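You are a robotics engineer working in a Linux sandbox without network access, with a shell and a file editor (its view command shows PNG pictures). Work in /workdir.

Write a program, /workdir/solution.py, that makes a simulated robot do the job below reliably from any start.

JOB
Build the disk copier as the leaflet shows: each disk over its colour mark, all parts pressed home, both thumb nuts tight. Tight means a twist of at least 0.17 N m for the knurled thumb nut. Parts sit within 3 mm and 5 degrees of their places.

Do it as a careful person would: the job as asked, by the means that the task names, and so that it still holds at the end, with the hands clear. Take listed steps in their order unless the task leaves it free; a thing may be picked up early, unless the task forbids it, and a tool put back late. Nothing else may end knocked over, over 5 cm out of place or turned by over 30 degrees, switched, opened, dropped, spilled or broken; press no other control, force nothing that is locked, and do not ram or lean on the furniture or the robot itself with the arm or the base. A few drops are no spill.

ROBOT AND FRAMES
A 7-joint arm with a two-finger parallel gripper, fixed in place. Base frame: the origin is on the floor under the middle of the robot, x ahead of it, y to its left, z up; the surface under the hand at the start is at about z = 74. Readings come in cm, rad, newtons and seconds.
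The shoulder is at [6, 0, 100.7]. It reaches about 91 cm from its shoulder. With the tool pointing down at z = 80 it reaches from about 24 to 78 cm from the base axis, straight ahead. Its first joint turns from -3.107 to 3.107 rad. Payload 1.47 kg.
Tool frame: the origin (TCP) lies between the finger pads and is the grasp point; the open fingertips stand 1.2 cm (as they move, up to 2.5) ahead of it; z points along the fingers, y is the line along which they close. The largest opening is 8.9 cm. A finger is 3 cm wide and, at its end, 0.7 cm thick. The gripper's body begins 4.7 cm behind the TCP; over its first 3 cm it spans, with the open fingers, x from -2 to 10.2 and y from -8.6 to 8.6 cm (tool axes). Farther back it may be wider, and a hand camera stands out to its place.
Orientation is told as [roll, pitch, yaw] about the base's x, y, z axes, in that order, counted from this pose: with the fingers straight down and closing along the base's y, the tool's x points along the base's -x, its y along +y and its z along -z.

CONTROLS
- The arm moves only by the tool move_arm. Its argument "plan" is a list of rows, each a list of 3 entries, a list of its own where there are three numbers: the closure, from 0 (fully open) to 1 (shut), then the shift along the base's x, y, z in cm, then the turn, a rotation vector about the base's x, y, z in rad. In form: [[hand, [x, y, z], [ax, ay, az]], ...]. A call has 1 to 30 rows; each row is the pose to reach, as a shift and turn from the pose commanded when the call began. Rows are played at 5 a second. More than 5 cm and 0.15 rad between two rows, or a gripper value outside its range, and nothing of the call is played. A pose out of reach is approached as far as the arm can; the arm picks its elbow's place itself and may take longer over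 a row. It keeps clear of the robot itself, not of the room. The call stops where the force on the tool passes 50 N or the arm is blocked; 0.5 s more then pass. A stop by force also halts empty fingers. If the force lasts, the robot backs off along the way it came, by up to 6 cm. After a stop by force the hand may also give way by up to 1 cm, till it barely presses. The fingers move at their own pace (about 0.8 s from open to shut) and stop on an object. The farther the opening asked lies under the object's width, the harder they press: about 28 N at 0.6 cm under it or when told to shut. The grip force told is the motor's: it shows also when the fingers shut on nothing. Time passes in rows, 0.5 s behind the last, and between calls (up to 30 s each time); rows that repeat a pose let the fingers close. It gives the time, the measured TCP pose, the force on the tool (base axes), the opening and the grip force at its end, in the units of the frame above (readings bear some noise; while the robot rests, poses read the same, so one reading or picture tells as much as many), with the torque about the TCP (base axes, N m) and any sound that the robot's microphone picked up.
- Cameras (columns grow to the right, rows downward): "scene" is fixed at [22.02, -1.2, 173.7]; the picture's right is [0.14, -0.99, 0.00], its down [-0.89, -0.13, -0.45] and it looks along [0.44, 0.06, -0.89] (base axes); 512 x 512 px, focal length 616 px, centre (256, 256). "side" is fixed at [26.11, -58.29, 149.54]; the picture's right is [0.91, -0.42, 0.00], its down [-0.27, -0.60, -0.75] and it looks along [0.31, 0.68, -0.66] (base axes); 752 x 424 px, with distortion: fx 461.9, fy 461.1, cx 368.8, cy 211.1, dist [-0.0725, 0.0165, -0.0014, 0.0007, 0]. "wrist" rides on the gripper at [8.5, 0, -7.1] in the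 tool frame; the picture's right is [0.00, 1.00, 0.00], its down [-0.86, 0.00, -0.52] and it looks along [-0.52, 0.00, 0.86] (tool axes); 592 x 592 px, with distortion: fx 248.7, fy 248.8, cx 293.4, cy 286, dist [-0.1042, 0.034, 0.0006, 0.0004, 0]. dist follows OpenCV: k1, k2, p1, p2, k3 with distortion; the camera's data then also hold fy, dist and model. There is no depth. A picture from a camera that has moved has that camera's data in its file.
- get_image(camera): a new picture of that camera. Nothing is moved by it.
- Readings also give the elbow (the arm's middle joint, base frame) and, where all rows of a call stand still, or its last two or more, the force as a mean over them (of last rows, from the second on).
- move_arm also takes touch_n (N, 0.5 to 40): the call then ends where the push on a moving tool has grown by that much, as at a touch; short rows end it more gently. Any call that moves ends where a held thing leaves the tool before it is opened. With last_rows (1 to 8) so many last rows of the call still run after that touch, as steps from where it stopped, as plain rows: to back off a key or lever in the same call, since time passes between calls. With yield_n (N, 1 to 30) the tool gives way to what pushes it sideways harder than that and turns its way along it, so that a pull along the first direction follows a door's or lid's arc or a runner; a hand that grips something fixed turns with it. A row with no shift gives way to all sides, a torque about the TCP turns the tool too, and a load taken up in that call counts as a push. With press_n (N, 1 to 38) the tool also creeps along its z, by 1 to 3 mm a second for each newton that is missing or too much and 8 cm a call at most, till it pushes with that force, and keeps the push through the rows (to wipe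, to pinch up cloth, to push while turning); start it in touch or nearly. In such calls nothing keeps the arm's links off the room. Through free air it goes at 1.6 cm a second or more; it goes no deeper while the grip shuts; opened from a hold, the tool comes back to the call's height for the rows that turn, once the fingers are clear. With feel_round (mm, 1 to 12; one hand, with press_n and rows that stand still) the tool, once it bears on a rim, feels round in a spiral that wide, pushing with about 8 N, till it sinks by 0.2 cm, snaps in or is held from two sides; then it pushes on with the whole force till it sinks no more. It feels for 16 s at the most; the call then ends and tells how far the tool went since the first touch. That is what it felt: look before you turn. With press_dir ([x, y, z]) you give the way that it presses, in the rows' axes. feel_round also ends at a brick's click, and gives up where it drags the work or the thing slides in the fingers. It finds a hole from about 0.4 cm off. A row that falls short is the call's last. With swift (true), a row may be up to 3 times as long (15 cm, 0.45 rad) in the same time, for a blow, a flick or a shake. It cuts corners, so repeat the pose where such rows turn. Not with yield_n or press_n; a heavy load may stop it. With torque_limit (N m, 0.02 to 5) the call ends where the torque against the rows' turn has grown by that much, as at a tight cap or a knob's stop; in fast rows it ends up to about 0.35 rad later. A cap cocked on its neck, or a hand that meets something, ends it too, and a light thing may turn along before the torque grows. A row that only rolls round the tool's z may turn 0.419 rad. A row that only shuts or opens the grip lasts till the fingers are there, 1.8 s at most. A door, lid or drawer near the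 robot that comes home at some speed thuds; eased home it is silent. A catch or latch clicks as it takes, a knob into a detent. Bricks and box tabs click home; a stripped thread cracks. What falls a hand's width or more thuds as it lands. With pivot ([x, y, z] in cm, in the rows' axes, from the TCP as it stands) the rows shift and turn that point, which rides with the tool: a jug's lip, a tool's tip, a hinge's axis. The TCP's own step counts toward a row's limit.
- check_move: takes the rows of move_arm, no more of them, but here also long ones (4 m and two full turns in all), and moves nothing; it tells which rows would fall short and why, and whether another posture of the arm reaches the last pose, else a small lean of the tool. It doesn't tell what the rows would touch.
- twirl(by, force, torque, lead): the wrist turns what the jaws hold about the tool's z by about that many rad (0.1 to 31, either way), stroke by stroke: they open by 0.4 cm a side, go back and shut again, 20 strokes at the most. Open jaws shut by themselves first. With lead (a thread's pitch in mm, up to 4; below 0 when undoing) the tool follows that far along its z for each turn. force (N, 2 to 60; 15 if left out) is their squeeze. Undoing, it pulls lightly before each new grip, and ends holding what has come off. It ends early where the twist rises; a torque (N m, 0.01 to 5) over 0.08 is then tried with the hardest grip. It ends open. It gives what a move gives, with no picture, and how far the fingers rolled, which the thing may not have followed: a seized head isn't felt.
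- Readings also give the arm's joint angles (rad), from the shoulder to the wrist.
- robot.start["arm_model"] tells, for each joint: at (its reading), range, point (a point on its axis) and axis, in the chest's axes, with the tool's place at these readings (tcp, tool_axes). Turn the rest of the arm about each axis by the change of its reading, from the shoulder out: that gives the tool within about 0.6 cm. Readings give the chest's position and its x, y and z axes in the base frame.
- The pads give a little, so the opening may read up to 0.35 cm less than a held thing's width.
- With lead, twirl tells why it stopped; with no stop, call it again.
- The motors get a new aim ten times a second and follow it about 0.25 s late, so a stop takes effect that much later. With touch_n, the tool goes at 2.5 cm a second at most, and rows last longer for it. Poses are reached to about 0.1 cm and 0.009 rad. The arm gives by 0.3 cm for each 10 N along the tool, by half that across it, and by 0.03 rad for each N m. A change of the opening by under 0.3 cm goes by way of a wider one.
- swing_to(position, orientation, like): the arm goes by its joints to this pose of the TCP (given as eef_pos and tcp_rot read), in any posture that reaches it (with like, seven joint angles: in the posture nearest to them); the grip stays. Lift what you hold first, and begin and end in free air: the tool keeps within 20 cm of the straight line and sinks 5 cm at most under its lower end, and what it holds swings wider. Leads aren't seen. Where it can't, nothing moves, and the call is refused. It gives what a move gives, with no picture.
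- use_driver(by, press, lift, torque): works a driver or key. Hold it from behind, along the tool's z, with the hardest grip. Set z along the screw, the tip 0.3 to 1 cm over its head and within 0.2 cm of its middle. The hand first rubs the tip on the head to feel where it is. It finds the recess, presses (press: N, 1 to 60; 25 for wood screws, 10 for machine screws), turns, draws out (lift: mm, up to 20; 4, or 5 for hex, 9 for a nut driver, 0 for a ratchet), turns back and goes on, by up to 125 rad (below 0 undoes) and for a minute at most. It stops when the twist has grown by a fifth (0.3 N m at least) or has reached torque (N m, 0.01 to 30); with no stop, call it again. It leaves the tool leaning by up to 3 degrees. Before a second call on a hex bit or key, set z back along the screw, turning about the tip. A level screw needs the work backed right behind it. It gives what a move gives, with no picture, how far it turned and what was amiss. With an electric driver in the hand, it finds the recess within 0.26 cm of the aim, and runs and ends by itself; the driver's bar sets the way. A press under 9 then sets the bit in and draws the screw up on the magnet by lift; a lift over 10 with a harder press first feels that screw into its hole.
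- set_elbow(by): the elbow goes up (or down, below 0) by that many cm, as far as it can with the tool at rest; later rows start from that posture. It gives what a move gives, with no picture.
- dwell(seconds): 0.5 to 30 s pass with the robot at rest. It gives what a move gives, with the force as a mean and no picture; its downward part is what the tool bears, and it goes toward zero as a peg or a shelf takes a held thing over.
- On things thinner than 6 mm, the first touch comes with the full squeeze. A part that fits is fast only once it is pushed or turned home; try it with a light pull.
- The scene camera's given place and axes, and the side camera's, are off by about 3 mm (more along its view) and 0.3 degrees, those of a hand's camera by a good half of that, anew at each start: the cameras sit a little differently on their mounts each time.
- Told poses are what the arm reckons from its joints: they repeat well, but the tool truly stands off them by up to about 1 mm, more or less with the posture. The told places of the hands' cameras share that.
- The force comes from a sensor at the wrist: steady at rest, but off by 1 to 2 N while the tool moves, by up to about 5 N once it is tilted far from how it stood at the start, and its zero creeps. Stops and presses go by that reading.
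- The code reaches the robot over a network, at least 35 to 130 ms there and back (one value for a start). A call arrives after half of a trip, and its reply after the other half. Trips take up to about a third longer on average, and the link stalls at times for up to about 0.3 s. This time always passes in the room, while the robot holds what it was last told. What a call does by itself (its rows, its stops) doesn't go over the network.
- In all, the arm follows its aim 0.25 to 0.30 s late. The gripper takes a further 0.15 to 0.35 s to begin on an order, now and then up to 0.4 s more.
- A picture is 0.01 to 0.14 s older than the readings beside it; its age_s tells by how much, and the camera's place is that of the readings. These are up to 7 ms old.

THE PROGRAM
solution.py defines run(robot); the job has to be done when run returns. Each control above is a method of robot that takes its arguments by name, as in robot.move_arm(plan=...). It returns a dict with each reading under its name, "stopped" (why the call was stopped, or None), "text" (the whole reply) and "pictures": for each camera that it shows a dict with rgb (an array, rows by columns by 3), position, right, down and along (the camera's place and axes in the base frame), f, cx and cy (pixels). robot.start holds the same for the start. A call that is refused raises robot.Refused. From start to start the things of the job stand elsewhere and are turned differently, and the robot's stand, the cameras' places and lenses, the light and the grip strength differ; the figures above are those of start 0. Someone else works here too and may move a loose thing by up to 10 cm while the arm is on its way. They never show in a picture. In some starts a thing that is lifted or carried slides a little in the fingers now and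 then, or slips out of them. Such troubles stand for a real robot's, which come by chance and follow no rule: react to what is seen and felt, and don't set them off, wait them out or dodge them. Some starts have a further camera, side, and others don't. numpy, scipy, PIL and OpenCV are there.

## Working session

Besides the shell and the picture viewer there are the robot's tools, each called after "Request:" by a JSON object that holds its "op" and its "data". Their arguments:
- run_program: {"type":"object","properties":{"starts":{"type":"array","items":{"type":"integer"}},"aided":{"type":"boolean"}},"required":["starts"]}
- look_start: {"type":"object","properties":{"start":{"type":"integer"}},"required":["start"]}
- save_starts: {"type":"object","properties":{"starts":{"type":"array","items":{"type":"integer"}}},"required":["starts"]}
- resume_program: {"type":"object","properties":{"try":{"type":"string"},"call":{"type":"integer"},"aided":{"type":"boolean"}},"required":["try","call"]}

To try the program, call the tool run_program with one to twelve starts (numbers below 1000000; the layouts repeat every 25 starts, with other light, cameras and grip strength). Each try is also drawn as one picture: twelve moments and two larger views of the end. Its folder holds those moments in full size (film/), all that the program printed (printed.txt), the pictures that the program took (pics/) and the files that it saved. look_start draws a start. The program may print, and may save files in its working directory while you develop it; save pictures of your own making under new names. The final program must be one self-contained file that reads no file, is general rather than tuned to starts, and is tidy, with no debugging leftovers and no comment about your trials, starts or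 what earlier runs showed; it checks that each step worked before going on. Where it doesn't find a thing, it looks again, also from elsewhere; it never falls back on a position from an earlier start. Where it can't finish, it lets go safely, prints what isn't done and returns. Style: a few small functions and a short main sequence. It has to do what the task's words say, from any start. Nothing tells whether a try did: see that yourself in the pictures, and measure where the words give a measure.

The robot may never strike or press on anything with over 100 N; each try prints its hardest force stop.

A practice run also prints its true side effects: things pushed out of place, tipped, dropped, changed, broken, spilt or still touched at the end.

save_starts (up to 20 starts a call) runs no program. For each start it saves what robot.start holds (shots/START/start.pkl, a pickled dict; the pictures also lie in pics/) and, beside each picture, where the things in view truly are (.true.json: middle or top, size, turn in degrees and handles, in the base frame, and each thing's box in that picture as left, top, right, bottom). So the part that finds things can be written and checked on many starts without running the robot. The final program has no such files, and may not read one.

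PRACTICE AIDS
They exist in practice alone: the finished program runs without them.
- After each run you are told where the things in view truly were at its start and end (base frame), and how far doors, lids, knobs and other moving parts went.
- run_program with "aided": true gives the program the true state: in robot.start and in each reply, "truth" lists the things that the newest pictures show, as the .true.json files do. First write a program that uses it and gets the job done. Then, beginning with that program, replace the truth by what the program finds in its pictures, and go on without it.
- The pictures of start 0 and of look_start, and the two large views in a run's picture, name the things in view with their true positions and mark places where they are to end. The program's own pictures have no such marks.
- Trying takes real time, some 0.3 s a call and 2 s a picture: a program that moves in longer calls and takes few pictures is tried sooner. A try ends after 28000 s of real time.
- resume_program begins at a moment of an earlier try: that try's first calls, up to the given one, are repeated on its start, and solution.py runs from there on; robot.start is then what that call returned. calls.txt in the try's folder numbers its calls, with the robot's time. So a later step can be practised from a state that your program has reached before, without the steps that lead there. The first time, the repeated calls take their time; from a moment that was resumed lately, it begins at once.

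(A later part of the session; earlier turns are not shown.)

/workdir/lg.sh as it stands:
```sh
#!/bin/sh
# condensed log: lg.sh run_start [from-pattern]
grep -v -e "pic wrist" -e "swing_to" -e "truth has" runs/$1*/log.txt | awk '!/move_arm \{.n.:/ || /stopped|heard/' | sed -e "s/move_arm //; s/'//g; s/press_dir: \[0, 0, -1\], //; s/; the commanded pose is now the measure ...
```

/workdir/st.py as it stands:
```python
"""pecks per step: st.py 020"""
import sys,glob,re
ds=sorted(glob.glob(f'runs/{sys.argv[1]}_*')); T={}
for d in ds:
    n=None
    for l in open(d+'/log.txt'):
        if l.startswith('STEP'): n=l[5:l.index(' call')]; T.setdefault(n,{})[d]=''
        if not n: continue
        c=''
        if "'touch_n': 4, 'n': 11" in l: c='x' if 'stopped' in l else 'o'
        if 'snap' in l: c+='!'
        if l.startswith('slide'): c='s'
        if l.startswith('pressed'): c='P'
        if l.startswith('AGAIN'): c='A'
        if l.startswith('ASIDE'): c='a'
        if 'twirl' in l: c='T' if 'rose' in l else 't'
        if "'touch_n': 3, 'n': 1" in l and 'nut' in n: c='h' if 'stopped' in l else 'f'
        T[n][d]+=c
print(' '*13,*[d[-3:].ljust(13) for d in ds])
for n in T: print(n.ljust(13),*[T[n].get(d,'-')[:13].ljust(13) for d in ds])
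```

Request:
{"op": "run_program", "data": {"starts": [524,504,520,500,501,502,505,510], "aided": true}}

```text
start 524: the program ran to its end; ended at 1848 s after 648 calls; force stops 0; side effects: none; picture: runs/027_start524/film.png
truly, at the start (base frame, cm): disk copier base middle [58.4, -0.1, 81.9], turned 85.0 degrees; ribbed guide wall middle [62.5, 22.6, 78.8], turned -90.0 degrees; ribbed guide wall middle [57.0, 22.6, 78.8], turned -90.0 degrees; square case fan middle [40.3, -14.6, 77.0], turned 12.0 degrees; white dust filter middle [51.3, 22.6, 78.3], turned 0.0 degrees; top bar middle [72.1, -1.8, 75.5], turned -88.0 degrees; copier memory module middle [70.1, -26.3, 76.3], turned -92.0 degrees; copier memory module middle [70.0, -30.3, 76.3], turned -92.0 degrees; gold heat sink middle [61.8, -37.4, 75.0], turned 18.0 degrees; black power module middle [46.9, -34.6, 74.9], turned -16.0 degrees; purple boot stick middle [53.8, -20.3, 77.2], turned -92.0 degrees; red disk caddy middle [71.3, 21.4, 80.1], turned -90.0 degrees; orange disk caddy middle [71.3, 28.6, 80.1], turned -90.0 degrees; yellow disk caddy middle [71.3, 16.6, 80.1], turned -90.0 degrees; green disk caddy middle [71.3, 23.8, 80.1], turned -90.0 degrees; blue disk caddy middle [71.3, 19.0, 80.1], turned -90.0 degrees
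truly, at the end (base frame, cm): disk copier base middle [58.4, -0.1, 81.9], turned 85.0 degrees; ribbed guide wall middle [54.8, -0.5, 79.4], turned 85.0 degrees; ribbed guide wall middle [52.8, 22.7, 76.2], turned -90.0 degrees; square case fan middle [57.8, -7.5, 79.5], turned 85.0 degrees; white dust filter middle [57.6, -9.8, 80.4], turned 85.0 degrees; top bar middle [72.1, -1.8, 75.5], turned -88.0 degrees; copier memory module middle [58.8, 5.5, 78.2], turned 85.0 degrees; copier memory module middle [59.0, 7.4, 78.2], turned 86.0 degrees; gold heat sink middle [56.4, 9.9, 77.7], turned -5.0 degrees; purple boot stick middle [60.8, -11.6, 78.9], turned 85.0 degrees; red disk caddy middle [71.3, 21.4, 80.1], turned -90.0 degrees; orange disk caddy middle [71.3, 28.6, 80.1], turned -90.0 degrees; yellow disk caddy middle [71.3, 16.6, 80.1], turned -90.0 degrees; green disk caddy middle [71.3, 23.8, 80.1], turned -90.0 degrees; blue disk caddy middle [71.3, 19.0, 80.1], turned -90.0 degrees; white disk caddy middle [71.3, 26.2, 80.1], turned -90.0 degrees
Trouble with the front wall: it slipped out of the fingers.
Trouble with the front wall: the front wall was not found.
Trouble with the front wall: the front wall was not found.
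Trouble with the front wall: the front wall was not found.
Stopped, since the front wall could not be fitted. Not done: front wall, red disk, orange disk, yellow disk, green disk, blue disk, white disk, top bar, left nut, right nut.

start 504: the program ran to its end; ended at 1563 s after 630 calls; force stops 0; side effects: none; picture: runs/027_start504/film.png
truly, at the start (base frame, cm): disk copier base middle [58.4, -5.9, 81.9], turned -87.0 degrees; ribbed guide wall middle [63.2, 17.1, 78.8], turned -87.0 degrees; ribbed guide wall middle [57.7, 16.8, 78.8], turned -87.0 degrees; square case fan middle [45.7, -26.1, 77.0], turned -37.0 degrees; white dust filter middle [52.0, 16.4, 78.3], turned 3.0 degrees; top bar middle [69.8, -6.0, 75.5], turned -90.0 degrees; copier memory module middle [69.3, -30.0, 76.3], turned -90.0 degrees; copier memory module middle [69.3, -34.0, 76.3], turned -90.0 degrees; gold heat sink middle [48.0, -9.2, 75.0], turned -178.0 degrees; black power module middle [52.6, -39.8, 74.9], turned 82.0 degrees; purple boot stick middle [52.8, -24.6, 77.2], turned -90.0 degrees; red disk caddy middle [72.0, 16.4, 80.1], turned -87.0 degrees; orange disk caddy middle [71.6, 23.6, 80.1], turned -87.0 degrees; yellow disk caddy middle [72.3, 11.6, 80.1], turned -87.0 degrees; green disk caddy middle [71.9, 18.8, 80.1], turned -87.0 degrees; blue disk caddy middle [72.2, 14.0, 80.1], turned -87.0 degrees
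truly, at the end (base frame, cm): disk copier base middle [58.4, -5.9, 81.9], turned -87.0 degrees; ribbed guide wall middle [61.9, -4.9, 79.4], turned -87.0 degrees; ribbed guide wall middle [54.9, -5.3, 79.4], turned 93.0 degrees; square case fan middle [58.1, 1.5, 79.5], turned -87.0 degrees; white dust filter middle [58.0, 3.8, 80.4], turned -87.0 degrees; top bar middle [58.5, -6.0, 89.0], turned 93.0 degrees; copier memory module middle [58.7, -11.5, 78.2], turned -87.0 degrees; copier memory module middle [58.8, -13.4, 78.2], turned -87.0 degrees; gold heat sink middle [61.8, -15.6, 77.7], turned -177.0 degrees; black power module middle [56.2, -15.8, 77.6], turned 93.0 degrees; purple boot stick middle [54.5, 5.2, 78.9], turned 93.0 degrees; red disk caddy middle [58.2, -0.9, 82.9], turned -87.0 degrees; orange disk caddy middle [58.3, -2.6, 82.9], turned -87.0 degrees; yellow disk caddy middle [58.4, -4.3, 82.9], turned -87.0 degrees; green disk caddy middle [58.5, -6.0, 82.9], turned -87.0 degrees; blue disk caddy middle [58.5, -7.7, 82.9], turned -87.0 degrees
The copier is built, and both nuts are tight.

start 520: the program ran to its end; ended at 1587 s after 653 calls; force stops 0; side effects: none; picture: runs/027_start520/film.png
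truly, at the start (base frame, cm): disk copier base middle [56.6, 0.2, 81.9], turned -90.0 degrees; ribbed guide wall middle [62.5, 22.6, 78.8], turned -90.0 degrees; ribbed guide wall middle [57.0, 22.6, 78.8], turned -90.0 degrees; square case fan middle [65.5, -37.6, 77.0], turned 143.0 degrees; white dust filter middle [51.3, 22.6, 78.3], turned 0.0 degrees; top bar middle [67.5, -1.5, 75.5], turned -93.0 degrees; copier memory module middle [69.3, -25.0, 76.3], turned -90.0 degrees; copier memory module middle [69.3, -29.0, 76.3], turned -90.0 degrees; gold heat sink middle [78.0, -23.2, 75.2], turned 86.0 degrees; black power module middle [46.1, -4.6, 74.9], turned -157.0 degrees; purple boot stick middle [52.8, -19.6, 77.2], turned -90.0 degrees; red disk caddy middle [71.3, 21.4, 80.1], turned -90.0 degrees; orange disk caddy middle [71.3, 28.6, 80.1], turned -90.0 degrees; yellow disk caddy middle [71.3, 16.6, 80.1], turned -90.0 degrees; green disk caddy middle [71.3, 23.8, 80.1], turned -90.0 degrees; blue disk caddy middle [71.3, 19.0, 80.1], turned -90.0 degrees
truly, at the end (base frame, cm): disk copier base middle [56.6, 0.2, 81.9], turned -90.0 degrees; ribbed guide wall middle [60.1, 1.0, 79.4], turned -90.0 degrees; ribbed guide wall middle [53.1, 1.0, 79.4], turned 90.0 degrees; square case fan middle [56.6, 7.7, 79.5], turned 90.0 degrees; white dust filter middle [56.6, 10.0, 80.4], turned -90.0 degrees; top bar middle [56.7, 0.3, 89.0], turned -90.0 degrees; copier memory module middle [56.6, -5.4, 78.2], turned -90.0 degrees; copier memory module middle [56.6, -7.3, 78.2], turned -90.0 degrees; gold heat sink middle [59.4, -9.6, 77.7], turned 0.0 degrees; black power module middle [53.8, -9.5, 77.6], turned 90.0 degrees; purple boot stick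 middle [53.2, 11.5, 78.9], turned -90.0 degrees; red disk caddy middle [56.6, 5.2, 82.9], turned -90.0 degrees; orange disk caddy middle [56.6, 3.5, 82.9], turned -90.0 degrees; yellow disk caddy middle [56.6, 1.8, 82.9], turned -90.0 degrees; green disk caddy middle [56.6, 0.1, 82.9], turned -90.0 degrees; blue disk caddy middle [56.6, -1.6, 82.9], turned -90.0 degrees
The copier is built, and both nuts are tight.

start 500: the program ran to its end; ended at 1529 s after 585 calls; force stops 0; side effects: none; picture: runs/027_start500/film.png
truly, at the start (base frame, cm): disk copier base middle [63.9, 3.5, 81.9], turned -91.0 degrees; ribbed guide wall middle [61.1, 26.7, 78.8], turned -88.0 degrees; ribbed guide wall middle [55.6, 26.6, 78.8], turned -88.0 degrees; square case fan middle [51.7, 6.5, 77.0], turned 169.0 degrees; white dust filter middle [49.9, 26.4, 78.3], turned 2.0 degrees; top bar middle [74.8, 4.0, 75.5], turned -90.0 degrees; copier memory module middle [74.4, -19.0, 76.3], turned -89.0 degrees; copier memory module middle [74.4, -23.0, 76.3], turned -89.0 degrees; gold heat sink middle [79.2, 6.5, 75.2], turned -58.0 degrees; black power module middle [74.0, -28.9, 74.9], turned 73.0 degrees; purple boot stick middle [57.8, -13.9, 77.2], turned -89.0 degrees; red disk caddy middle [69.9, 25.8, 80.1], turned -88.0 degrees; orange disk caddy middle [69.8, 32.9, 80.1], turned -88.0 degrees; yellow disk caddy middle [70.1, 21.0, 80.1], turned -88.0 degrees; green disk caddy middle [69.9, 28.2, 80.1], turned -88.0 degrees; blue disk caddy middle [70.0, 23.4, 80.1], turned -88.0 degrees
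truly, at the end (base frame, cm): disk copier base middle [63.9, 3.5, 81.9], turned -91.0 degrees; ribbed guide wall middle [67.4, 4.3, 79.4], turned -91.0 degrees; ribbed guide wall middle [60.4, 4.3, 79.4], turned 89.0 degrees; square case fan middle [64.0, 10.9, 79.5], turned 89.0 degrees; white dust filter middle [64.0, 13.3, 80.4], turned 89.0 degrees; top bar middle [63.9, 3.5, 89.0], turned -91.0 degrees; copier memory module middle [63.8, -2.1, 78.2], turned -91.0 degrees; copier memory module middle [63.8, -4.0, 78.2], turned -91.0 degrees; gold heat sink middle [66.6, -6.3, 77.7], turned 179.0 degrees; black power module middle [61.0, -6.3, 77.6], turned 89.0 degrees; purple boot stick middle [60.6, 14.8, 79.0], turned -91.0 degrees; red disk caddy middle [63.9, 8.5, 82.9], turned -91.0 degrees; orange disk caddy middle [63.9, 6.8, 82.9], turned -91.0 degrees; yellow disk caddy middle [63.9, 5.1, 82.9], turned -91.0 degrees; green disk caddy middle [63.9, 3.4, 82.9], turned -91.0 degrees; blue disk caddy middle [63.9, 1.7, 82.9], turned -91.0 degrees
The copier is built, and both nuts are tight.

start 501: the program ran to its end; ended at 1690 s after 698 calls; force stops 0; side effects: none; picture: runs/027_start501/film.png
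truly, at the start (base frame, cm): disk copier base middle [44.3, -4.9, 81.9], turned -46.0 degrees; ribbed guide wall middle [62.7, 17.5, 78.8], turned -89.0 degrees; ribbed guide wall middle [57.2, 17.4, 78.8], turned -89.0 degrees; square case fan middle [39.9, -29.3, 77.0], turned 88.0 degrees; white dust filter middle [51.5, 17.3, 78.3], turned 1.0 degrees; top bar middle [63.0, -6.5, 75.5], turned -82.0 degrees; copier memory module middle [69.3, -30.0, 76.3], turned -90.0 degrees; copier memory module middle [69.3, -34.0, 76.3], turned -90.0 degrees; gold heat sink middle [69.6, -16.8, 75.2], turned -60.0 degrees; black power module middle [52.1, -32.6, 76.7], turned -123.0 degrees; purple boot stick middle [52.8, -24.6, 77.2], turned -90.0 degrees; red disk caddy middle [71.5, 16.4, 80.1], turned -89.0 degrees; orange disk caddy middle [71.4, 23.6, 80.1], turned -89.0 degrees; yellow disk caddy middle [71.6, 11.6, 80.1], turned -89.0 degrees; green disk caddy middle [71.5, 18.8, 80.1], turned -89.0 degrees; blue disk caddy middle [71.5, 14.0, 80.1], turned -89.0 degrees
truly, at the end (base frame, cm): disk copier base middle [44.3, -4.9, 81.9], turned -46.0 degrees; ribbed guide wall middle [46.3, -1.9, 79.4], turned -46.0 degrees; ribbed guide wall middle [41.3, -6.8, 79.4], turned 134.0 degrees; square case fan middle [39.2, 0.4, 79.5], turned 134.0 degrees; white dust filter middle [37.6, 2.1, 80.4], turned -46.0 degrees; top bar middle [44.4, -5.0, 89.0], turned 134.0 degrees; copier memory module middle [48.2, -8.9, 78.2], turned -46.0 degrees; copier memory module middle [49.5, -10.3, 78.2], turned -46.0 degrees; gold heat sink middle [53.2, -10.0, 77.7], turned 134.0 degrees; black power module middle [49.1, -13.9, 77.6], turned -46.0 degrees; purple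 boot stick middle [34.0, 0.8, 78.9], turned -46.0 degrees; red disk caddy middle [40.8, -1.3, 82.9], turned -46.0 degrees; orange disk caddy middle [42.0, -2.6, 82.9], turned -46.0 degrees; yellow disk caddy middle [43.2, -3.8, 82.9], turned -46.0 degrees; green disk caddy middle [44.4, -5.0, 82.9], turned -46.0 degrees; blue disk caddy middle [45.6, -6.2, 82.9], turned -46.0 degrees
/workdir/copier.py:1575: UserWarning: Gimbal lock detected. Setting third angle to zero since it is not possible to uniquely determine all angles.
  plan = self.plan(name, grasps_of(name), shift(0, 0, sag) @ goals, drawbacks, 3)
Trouble with the left nut: the arm was stopped: out of reach.
Trouble with the left nut: the arm was stopped: out of reach.
Trouble with the left nut: the arm was stopped: out of reach.
The copier is built, and both nuts are tight.

start 502: the program ran to its end; ended at 1593 s after 618 calls; force stops 0; side effects: none; picture: runs/027_start502/film.png
truly, at the start (base frame, cm): disk copier base middle [43.4, -10.6, 81.9], turned -180.0 degrees; ribbed guide wall middle [61.5, 11.9, 78.8], turned -94.0 degrees; ribbed guide wall middle [56.0, 12.2, 78.8], turned -94.0 degrees; square case fan middle [42.2, -22.0, 77.0], turned 77.0 degrees; white dust filter middle [50.3, 12.6, 78.3], turned -4.0 degrees; top bar middle [65.5, -11.3, 75.5], turned -85.0 degrees; copier memory module middle [69.3, -35.0, 76.3], turned -90.0 degrees; copier memory module middle [69.3, -39.0, 76.3], turned -90.0 degrees; gold heat sink middle [57.0, -46.7, 75.2], turned -7.0 degrees; black power module middle [64.5, -6.7, 76.7], turned 171.0 degrees; purple boot stick middle [52.8, -29.6, 77.2], turned -90.0 degrees; red disk caddy middle [70.2, 10.1, 80.1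], turned -94.0 degrees; orange disk caddy middle [70.6, 17.3, 80.1], turned -94.0 degrees; yellow disk caddy middle [69.9, 5.3, 80.1], turned -94.0 degrees; green disk caddy middle [70.3, 12.5, 80.1], turned -94.0 degrees; blue disk caddy middle [70.0, 7.7, 80.1], turned -94.0 degrees
truly, at the end (base frame, cm): disk copier base middle [43.4, -10.6, 81.9], turned -179.0 degrees; ribbed guide wall middle [44.2, -14.1, 79.4], turned -179.0 degrees; ribbed guide wall middle [44.2, -7.1, 79.4], turned 1.0 degrees; square case fan middle [50.8, -10.5, 79.5], turned -179.0 degrees; white dust filter middle [53.2, -10.5, 80.4], turned -179.0 degrees; top bar middle [43.5, -10.7, 89.0], turned -180.0 degrees; copier memory module middle [37.8, -10.7, 78.2], turned -179.0 degrees; copier memory module middle [35.9, -10.7, 78.2], turned -180.0 degrees; gold heat sink middle [33.6, -13.5, 77.7], turned 0.0 degrees; black power module middle [33.6, -7.9, 77.6], turned -180.0 degrees; purple boot stick middle [54.7, -7.1, 78.9], turned 0.0 degrees; red disk caddy middle [48.4, -10.6, 82.9], turned -179.0 degrees; orange disk caddy middle [46.7, -10.6, 82.9], turned -179.0 degrees; yellow disk caddy middle [45.0, -10.6, 82.9], turned -179.0 degrees; green disk caddy middle [43.3, -10.6, 82.9], turned -179.0 degrees; blue disk caddy middle [41.6, -10.6, 82.9], turned -180.0 degrees
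/workdir/copier.py:1575: UserWarning: Gimbal lock detected. Setting third angle to zero since it is not possible to uniquely determine all angles.
  plan = self.plan(name, grasps_of(name), shift(0, 0, sag) @ goals, drawbacks, 3)
The copier is built, and both nuts are tight.

start 505: the program ran to its end; ended at 1974 s after 791 calls; force stops 0; side effects: none; picture: runs/027_start505/film.png
truly, at the start (base frame, cm): disk copier base middle [54.4, -12.1, 81.9], turned -90.0 degrees; ribbed guide wall middle [62.1, 12.0, 78.8], turned -88.0 degrees; ribbed guide wall middle [56.6, 11.8, 78.8], turned -88.0 degrees; square case fan middle [80.9, -44.6, 77.0], turned -124.0 degrees; white dust filter middle [50.9, 11.7, 78.3], turned 2.0 degrees; top bar middle [70.8, -12.1, 75.5], turned -85.0 degrees; copier memory module middle [69.3, -35.1, 76.3], turned -90.0 degrees; copier memory module middle [69.3, -39.1, 76.3], turned -90.0 degrees; gold heat sink middle [45.5, -43.7, 75.2], turned 42.0 degrees; black power module middle [45.3, -23.6, 74.9], turned -64.0 degrees; purple boot stick middle [52.8, -29.6, 77.2], turned -90.0 degrees; red disk caddy middle [70.9, 11.0, 80.1], turned -88.0 degrees; orange disk caddy middle [70.7, 18.2, 80.1], turned -88.0 degrees; yellow disk caddy middle [71.0, 6.2, 80.1], turned -88.0 degrees; green disk caddy middle [70.8, 13.4, 80.1], turned -88.0 degrees; blue disk caddy middle [70.9, 8.6, 80.1], turned -88.0 degrees
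truly, at the end (base frame, cm): disk copier base middle [54.4, -12.1, 81.9], turned -90.0 degrees; ribbed guide wall middle [57.9, -11.3, 79.4], turned -90.0 degrees; ribbed guide wall middle [50.9, -11.4, 79.4], turned 91.0 degrees; square case fan middle [54.4, -4.7, 79.5], turned 91.0 degrees; white dust filter middle [54.4, -2.4, 80.4], turned -90.0 degrees; top bar middle [54.4, -12.0, 89.0], turned -90.0 degrees; copier memory module middle [54.5, -17.7, 78.2], turned -90.0 degrees; copier memory module middle [54.5, -19.6, 78.2], turned -89.0 degrees; gold heat sink middle [57.3, -21.9, 77.7], turned -89.0 degrees; black power module middle [51.7, -21.9, 77.6], turned 90.0 degrees; purple boot stick middle [50.9, -0.8, 78.9], turned -90.0 degrees; red disk caddy middle [54.4, -7.1, 82.9], turned -90.0 degrees; orange disk caddy middle [54.4, -8.8, 82.9], turned -90.0 degrees; yellow disk caddy middle [54.4, -10.5, 82.9], turned -90.0 degrees; green disk caddy middle [54.4, -12.2, 82.9], turned -89.0 degrees; blue disk caddy middle [54.4, -13.9, 82.9], turned -89.0 degrees
Trouble with the red disk: it slipped out of the fingers.
Trouble with the right nut: it slipped out of the fingers.
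Trouble with the right nut: the fingers cannot get at the right nut.
Trouble with the right nut: the fingers cannot get at the right nut.
Trouble with the right nut: the fingers cannot get at the right nut.
Stopped, since the right nut could not be fitted. Not done: right nut.

start 510: the program ran to its end; ended at 2197 s after 876 calls; force stops 0; side effects: none; picture: runs/027_start510/film.png
truly, at the start (base frame, cm): disk copier base middle [43.7, 5.8, 81.9], turned 4.0 degrees; ribbed guide wall middle [62.5, 22.6, 78.8], turned -90.0 degrees; ribbed guide wall middle [57.0, 22.6, 78.8], turned -90.0 degrees; square case fan middle [44.7, -7.8, 77.0], turned -78.0 degrees; white dust filter middle [51.3, 22.6, 78.3], turned 0.0 degrees; top bar middle [65.4, -1.0, 75.5], turned -85.0 degrees; copier memory module middle [64.3, -25.2, 76.3], turned -91.0 degrees; copier memory module middle [64.2, -29.2, 76.3], turned -91.0 degrees; gold heat sink middle [46.7, -35.6, 75.0], turned 63.0 degrees; black power module middle [70.7, -5.2, 75.1], turned 7.0 degrees; purple boot stick middle [47.9, -19.3, 77.2], turned -91.0 degrees; red disk caddy middle [71.3, 21.4, 80.1], turned -90.0 degrees; orange disk caddy middle [71.3, 28.6, 80.1], turned -90.0 degrees; yellow disk caddy middle [71.3, 16.6, 80.1], turned -90.0 degrees; green disk caddy middle [71.3, 23.8, 80.1], turned -90.0 degrees; blue disk caddy middle [71.3, 19.0, 80.1], turned -90.0 degrees
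truly, at the end (base frame, cm): disk copier base middle [43.7, 5.8, 81.9], turned 4.0 degrees; ribbed guide wall middle [42.7, 9.2, 79.4], turned 4.0 degrees; ribbed guide wall middle [43.2, 2.2, 79.4], turned -176.0 degrees; square case fan middle [36.4, 5.2, 79.5], turned 4.0 degrees; white dust filter middle [34.0, 5.1, 80.4], turned 4.0 degrees; top bar middle [43.7, 5.8, 89.0], turned 4.0 degrees; copier memory module middle [49.3, 6.2, 78.2], turned 4.0 degrees; copier memory module middle [51.8, 6.4, 78.1], turned 4.0 degrees; gold heat sink middle [53.3, 9.3, 77.7], turned -86.0 degrees; black power module middle [53.7, 3.7, 77.6], turned -176.0 degrees; purple boot stick middle [32.7, 1.6, 78.9], turned 4.0 degrees; red disk caddy middle [38.8, 5.4, 82.9], turned 4.0 degrees; orange disk caddy middle [40.5, 5.6, 82.9], turned 4.0 degrees; yellow disk caddy middle [42.1, 5.7, 82.9], turned 4.0 degrees; green disk caddy middle [43.8, 5.8, 82.9], turned 4.0 degrees; blue disk caddy middle [45.5, 5.9, 82.9], turned 4.0 degrees
/workdir/copier.py:1575: UserWarning: Gimbal lock detected. Setting third angle to zero since it is not possible to uniquely determine all angles.
  plan = self.plan(name, grasps_of(name), shift(0, 0, sag) @ goals, drawbacks, 3)
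Trouble with the power module: the power module is not where it was.
Trouble with the right nut: the fingers did not get the right nut.
The copier is built, and both nuts are tight.
```

```bash
cd /workdir && python3 st.py 027 | cut -c1-250; cat ev.sh
```

```text
              500           501           502           504           505           510           520           524          
power module  x!            x!            x!            x!            x!            aaAx!         x!            x!           
heat sink     aax!          aax!          aax!          x!            ax!           x!            aax!          x!           
outer memory  x!            x!            x!            x!            x!            x!            x!            x!           
inner memory  x!            x!            x!            x!            x!            x!            x!            x!           
fan           o             o             o             xsxxo         xso           o             o             o            
boot stick    x!            x!            sx!           x!            x!            sx!           sx!           x!           
dust filter   so            o             xso           xsxxo         o             o             o             so           
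back wall     o             o             o             xso           o             o             xsxxo         o            
front wall    o             xsxo          o             xsxxo         o             o             oso           AAA          
red disk      o!            o!            o!            xso!          Ao!           o!            o!            -            
orange disk   o!P           o!P           o!P           o!P           o!P           o!P           o!P           -            
yellow disk   o!            o!            o!            o!            o!            o!            o!            -            
green disk    o!            o!            o!            o!            o!            o!            o!            -            
blue disk     o!            o!            o!            o!            o!            o!            o!            -            
white disk    o!            o!            o!            o!            so!           o!            o!            -            
top bar       o             o             o             aso           ao            o             x             -            
left nut      httTt         htATT         httTT         httTT         httTT         httTt         httTT         -            
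right nut     httTT         httTT         httTT         httTT         AaAaAa        ahhahahAahhtt ahhttTT       -            
#!/bin/sh
# ev.sh run_start 'from' 'to'
./lg.sh $1 | awk -v a="$2" -v b="$3" '$0~a{f=1} f{print} f&&$0~b{exit}' | grep -v -E "^refit (base|tray|rack)" | cut -c1-${4:-200}
```

```bash
cd /workdir && awk '/^STEP outer memory/,/^STEP fan/' runs/027_start510/log.txt | cut -c1-220
```

```text
STEP outer memory call 316
PLAN outer memory 7.25 0.3 [0.0, -1.55, 4.2, 0.0, -15.0, 90.0] 0 cpu 2.1
  #317 move_arm {'n': 21, 'd': [9.39, -39.04, 10.96]} t 838.4 [62.63, -29.06, 94.28] F [-0.2, 0.0, 0.4] M [0.0, -0.04, 0.01] o 2.91 0.2 J [-0.215, 0.44, -0.358, 1.627, 0.356, 0.897, 2.442]
  #318 swing_to {} t 839.5 [62.6, -29.13, 94.23] F [-0.2, -0.4, 0.1] M [0.06, -0.05, 0.02] o 2.91 0.0 J [-0.433, 0.417, -0.093, 1.634, 0.211, 0.869, 2.527]
  #319 move_arm {'n': 3, 'd': [0.0, 0.0, 0.0]} t 841.0 [62.6, -29.13, 94.24] F [-0.1, -0.7, 0.1] M [0.1, -0.03, 0.03] o 1.12 0.0
  #320 pic wrist
refit tray [0.03, -0.08, 0.0, -0.0, -0.0, 0.06] 0.97 176
refit outer memory [-0.01, 0.0, 0.0, -0.0, -0.04, -0.01] 0.57 234 T [0.08, -0.01, -0.01] yaw 0.0 tilt 1
  #321 move_arm {'n': 6, 'd': [-0.07, -0.0, -12.91]} t 843.0 [62.54, -29.14, 81.28] F [-0.2, -0.2, -0.1] M [0.02, -0.05, 0.01] o 1.12 0.1
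  #322 pic wrist
refit tray [-0.01, -0.01, -0.0, -0.01, -0.01, -0.02] 0.93 317
refit outer memory [-0.03, 0.0, 0.0, -0.01, -0.07, -0.01] 0.6 426 T [0.08, -0.06, -0.01] yaw 0.0 tilt 1
  #323 move_arm {'touch_n': 6, 'n': 5, 'd': [-0.0, 0.05, -2.32]} t 845.3 [62.53, -29.12, 78.99] F [0.1, -0.2, 0.4] M [0.02, 0.0, 0.01] o 1.12 0.0
  #324 move_arm {'n': 3, 'd': [0.0, 0.0, 0.0]} t 847.0 [62.53, -29.12, 78.99] F [0.1, 0.1, 0.3] M [-0.02, 0.01, 0.0] o 0.31 18.3
  #325 move_arm {'n': 6, 'd': [0.0, 0.0, 2.5]} t 848.8 [62.52, -29.1, 81.43] F [0.1, -0.3, 0.0] M [0.04, 0.0, 0.01] o 0.31 18.5
  #326 move_arm {'n': 19, 'd': [-11.24, 33.83, 14.08]} t 853.3 [51.34, 4.71, 95.61] F [-0.5, -0.1, -0.1] M [0.01, -0.09, -0.01] o 0.31 18.2 J [-0.199, -0.019, 0.183, 2.107, 0.3, 1.094, 1.339]
  #327 swing_to {} t 854.3 [51.35, 4.71, 95.61] F [-0.3, 0.0, 0.0] M [-0.01, -0.06, -0.01] o 0.31 18.7 J [-0.199, -0.019, 0.183, 2.107, 0.298, 1.096, 1.34]
  #328 swing_to {} t 855.3 [51.35, 4.71, 95.61] F [-0.5, -0.1, -0.1] M [0.01, -0.1, -0.02] o 0.31 18.5 J [-0.199, -0.019, 0.183, 2.107, 0.298, 1.094, 1.34]
  #329 swing_to {} t 856.2 [51.35, 4.71, 95.61] F [-0.5, -0.2, -0.1] M [0.03, -0.09, -0.02] o 0.31 18.3 J [-0.199, -0.019, 0.183, 2.107, 0.298, 1.094, 1.34]
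  #330 swing_to {} t 857.2 [51.35, 4.71, 95.61] F [-0.4, -0.3, -0.2] M [0.04, -0.09, -0.01] o 0.31 18.4 J [-0.199, -0.019, 0.183, 2.107, 0.298, 1.094, 1.34]
  #331 pic wrist
inhand same [0.61, 0.6, 0.61]  T [-0.04, 0.0, -0.03] yaw -0.1 tilt 0
refit base [0.07, -0.04, -0.0, 0.0, -0.01, 0.02] 0.83 609 T [-0.1, 0.09, -0.05] yaw -0.3 tilt 0
  #332 move_arm {'n': 7, 'd': [0.07, -0.03, -10.7]} t 859.8 [51.36, 4.68, 84.84] F [-0.5, 0.1, 0.2] M [-0.03, -0.1, -0.01] o 0.31 18.0
  #333 swing_to {} t 860.8 [51.4, 4.66, 84.88] F [0.0, -0.1, -0.1] M [0.02, -0.02, 0.0] o 0.31 18.3 J [-0.037, 0.143, 0.04, 2.244, 0.36, 0.805, 1.246]
  #334 move_arm {'touch_n': 6, 'n': 7, 'd': [-0.0, -0.0, -2.0]} t 862.8 [51.42, 4.73, 82.88] F [-0.4, -0.4, -0.1] M [0.05, -0.09, -0.01] o 0.31 18.0
  #335 pic wrist
inhand same [0.63, 0.63, 0.62]  T [-0.01, 0.09, 0.01] yaw -0.1 tilt 0
refit base [-0.05, 0.04, 0.0, -0.01, 0.0, -0.06] 0.75 441 T [-0.04, 0.05, -0.05] yaw -0.2 tilt 0
  #336 move_arm {'touch_n': 6, 'n': 3, 'd': [-0.06, 0.03, -0.0]} t 864.5 [51.33, 4.78, 82.91] F [-0.7, -0.2, 0.0] M [0.02, -0.13, -0.02] o 0.31 18.2
  #337 move_arm {'touch_n': 4, 'n': 11, 'd': [-0.0, -0.0, -2.2]} t 867.0 [51.34, 4.72, 80.91] F [-0.5, 0.0, 0.7] M [0.01, -0.11, -0.02] o 0.31 18.2 heard: snap stopped in row 10: touch the
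lowered [0.01, 0.01, 0.03, 0.09, -0.02, -0.12]
  #338 move_arm {'n': 3, 'd': [0.0, 0.0, 0.0]} t 868.2 [51.34, 4.73, 80.9] F [-0.4, -0.1, 0.1] M [0.0, -0.09, -0.01] o 0.81 0.2
  #339 move_arm {'n': 5, 'd': [0.0, 0.0, 3.3]} t 869.8 [51.31, 4.71, 84.24] F [-0.5, 0.0, -0.1] M [-0.01, -0.08, -0.02] o 0.81 0.1
STEP inner memory call 339
PLAN inner memory 5.77 0.3 [0.0, 0.0, 4.48, 0.0, 0.0, 90.0] 0 cpu 2.0
  #340 move_arm {'n': 19, 'd': [12.84, -29.91, 9.71]} t 876.6 [64.18, -25.23, 93.9] F [-0.3, 0.0, 0.1] M [-0.01, -0.06, 0.01] o 0.81 0.0 J [-0.188, 0.618, -0.321, 1.29, 0.19, 1.26, 2.651]
  #341 swing_to {} t 877.6 [64.14, -25.14, 93.93] F [-0.5, -0.3, 0.0] M [0.04, -0.08, 0.02] o 0.81 0.1 J [-0.365, 0.604, -0.061, 1.281, 0.033, 1.264, 2.735]
  #342 move_arm {'n': 3, 'd': [0.0, 0.0, 0.0]} t 878.8 [64.17, -25.17, 93.89] F [-0.2, 0.0, 0.1] M [-0.01, -0.05, 0.02] o 1.09 0.1
  #343 pic wrist
refit tray [0.01, 0.06, -0.0, -0.0, 0.0, 0.01] 0.97 200
refit inner memory [-0.01, 0.0, 0.0, -0.0, 0.01, 0.0] 0.58 241 T [0.06, 0.0, -0.0] yaw 0.0 tilt 0
  #344 move_arm {'n': 6, 'd': [0.06, -0.01, -12.51]} t 880.9 [64.19, -25.19, 81.37] F [-0.2, -0.6, -0.3] M [0.08, -0.05, 0.01] o 1.09 0.1
  #345 pic wrist
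refit tray [-0.01, 0.0, -0.0, -0.01, 0.0, 0.04] 0.94 359
refit inner memory [-0.01, 0.01, 0.0, -0.01, 0.03, 0.01] 0.61 438 T [0.05, -0.01, -0.0] yaw -0.0 tilt 0
  #346 move_arm {'touch_n': 6, 'n': 5, 'd': [0.01, 0.01, -2.12]} t 883.2 [64.26, -25.22, 79.29] F [-0.5, -0.3, 0.0] M [0.04, -0.08, 0.01] o 1.09 0.1
  #347 move_arm {'n': 3, 'd': [0.0, 0.0, 0.0]} t 884.7 [64.26, -25.2, 79.29] F [-0.1, 0.1, -0.2] M [0.05, -0.03, 0.0] o 0.31 18.1
  #348 move_arm {'n': 6, 'd': [0.0, 0.0, 2.5]} t 886.5 [64.23, -25.2, 81.78] F [-0.1, -0.3, 0.1] M [0.04, -0.03, 0.01] o 0.31 18.4
  #349 move_arm {'n': 19, 'd': [-14.93, 31.36, 14.11]} t 891.0 [49.29, 6.15, 95.88] F [0.0, 0.1, 0.2] M [-0.02, -0.02, 0.01] o 0.31 18.2 J [-0.089, -0.098, 0.223, 2.171, 0.024, 1.068, 1.621]
  #350 swing_to {} t 892.0 [49.31, 6.14, 95.89] F [-0.3, -0.1, 0.1] M [0.0, -0.05, 0.02] o 0.31 18.4 J [0.044, -0.096, 0.094, 2.171, 0.01, 1.068, 1.634]
  #351 pic wrist
inhand same [0.6, 0.6, 0.61]  T [-0.0, 0.06, -0.0] yaw -0.1 tilt 0
refit base [0.03, -0.01, -0.0, 0.0, -0.01, 0.07] 0.82 610 T [-0.07, 0.06, -0.05] yaw -0.3 tilt 0
  #352 move_arm {'n': 6, 'd': [0.03, -0.0, -10.7]} t 894.3 [49.37, 6.15, 85.18] F [-0.5, -0.4, 0.1] M [0.04, -0.1, 0.01] o 0.31 17.9
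  #353 move_arm {'touch_n': 6, 'n': 7, 'd': [-0.0, -0.0, -2.0]} t 896.3 [49.39, 6.18, 83.16] F [-0.5, -0.1, -0.1] M [0.01, -0.09, 0.02] o 0.31 18.2
  #354 pic wrist
inhand same [0.55, 0.56, 0.55]  T [0.02, 0.02, 0.03] yaw -0.1 tilt 0
refit base [-0.03, 0.04, 0.0, 0.0, 0.02, 0.01] 0.83 468 T [-0.04, 0.02, -0.05] yaw -0.3 tilt 0
  #355 move_arm {'touch_n': 6, 'n': 3, 'd': [-0.03, 0.04, -0.0]} t 897.9 [49.33, 6.23, 83.15] F [-0.3, -0.2, 0.2] M [0.03, -0.06, 0.02] o 0.31 18.3
  #356 move_arm {'touch_n': 4, 'n': 11, 'd': [-0.0, -0.0, -2.2]} t 900.5 [49.34, 6.19, 81.18] F [0.2, -0.1, -1.5] M [-0.03, -0.13, 0.01] o 0.31 18.1 heard: snap stopped in row 10: touch the
lowered [0.01, -0.02, -0.0, 0.02, 0.08, -0.2]
  #357 move_arm {'n': 3, 'd': [0.0, 0.0, 0.0]} t 902.2 [49.34, 6.17, 81.29] F [-0.5, 0.0, 0.0] M [-0.01, -0.09, 0.01] o 0.81 0.1 heard: pop
  #358 move_arm {'n': 5, 'd': [0.0, 0.0, 3.12]} t 903.8 [49.32, 6.19, 84.42] F [-0.5, 0.1, -0.2] M [-0.02, -0.08, 0.01] o 0.81 0.0
STEP fan call 358
```

```bash
cd /workdir && grep -c "heard: pop" runs/*/log.txt | grep -v ":0"; cat runs/02*/log.txt | grep -o "heard: [a-z ,]*" | sed 's/ stopped.*//; s/ stops.*//' | sort | uniq -c; grep -h "^PLAN .* memory" runs/02[0367]*/log.txt | awk '{print $2,$5}' | sort | uniq -c; grep "^PLAN .* memory [0-9.]* 0.3" runs/02*/log.txt | cut -c1-140; grep -n "memory" src/20_parts.py | cut -c1-220
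```

```text
runs/021_start305/log.txt:1
runs/021_start317/log.txt:1
runs/027_start510/log.txt:1
      3 heard: pop
    366 heard: snap
     74 heard: thud
      1 heard: thud, thud
      4 inner 0.3
     28 inner 6.8
      4 outer 0.3
     28 outer 6.8
runs/023_start328/log.txt:PLAN inner memory 5.77 0.3 [0.0, 0.0, 4.48, 0.0, 0.0, -90.0] 0 cpu 2.4
runs/023_start335/log.txt:PLAN outer memory 7.25 0.3 [0.0, -1.55, 4.2, 0.0, -15.0, 90.0] 0 cpu 2.7
runs/023_start335/log.txt:PLAN inner memory 5.77 0.3 [0.0, 0.0, 4.48, 0.0, 0.0, -90.0] 0 cpu 2.0
runs/023_start343/log.txt:PLAN outer memory 7.19 0.3 [-0.0, -0.9, 4.34, -0.0, -22.5, 90.0] 0 cpu 2.4
runs/023_start343/log.txt:PLAN inner memory 5.77 0.3 [0.0, 0.0, 4.48, 0.0, 0.0, 90.0] 0 cpu 2.6
runs/024_start328/log.txt:PLAN outer memory 5.89 0.3 [0.0, -1.92, 4.41, 0.0, -15.0, 90.0] 0 cpu 1.7
runs/024_start328/log.txt:PLAN inner memory 5.59 0.3 [0.0, 0.0, 4.48, 0.0, 0.0, -90.0] 0 cpu 1.9
runs/024_start343/log.txt:PLAN outer memory 5.89 0.3 [0.0, -1.92, 4.41, 0.0, -15.0, 90.0] 0 cpu 1.6
runs/024_start343/log.txt:PLAN inner memory 5.5 0.3 [0.0, 0.0, 4.68, 0.0, 0.0, -90.0] 0 cpu 2.1
runs/026_start419/log.txt:PLAN outer memory 7.2 0.3 [-0.0, -0.9, 4.34, -0.0, -22.5, 90.0] 0 cpu 1.0
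runs/027_start510/log.txt:PLAN outer memory 7.25 0.3 [0.0, -1.55, 4.2, 0.0, -15.0, 90.0] 0 cpu 2.1
runs/027_start510/log.txt:PLAN inner memory 5.77 0.3 [0.0, 0.0, 4.48, 0.0, 0.0, 90.0] 0 cpu 2.0
24:    "outer memory": Seat(7.5, 0, 2.7, 0, 3.2, True), "inner memory": Seat(5.6, 0, 2.7, 0, 3.2, True),
99:def memory_shape():
145:    "outer memory": memory_shape(), "inner memory": memory_shape(),
167:    "inner memory": ("tray", flat(0.5, 7.0, 0.8, 0)), "outer memory": ("tray", flat(4.5, 7.0, 0.8, 0)),
```

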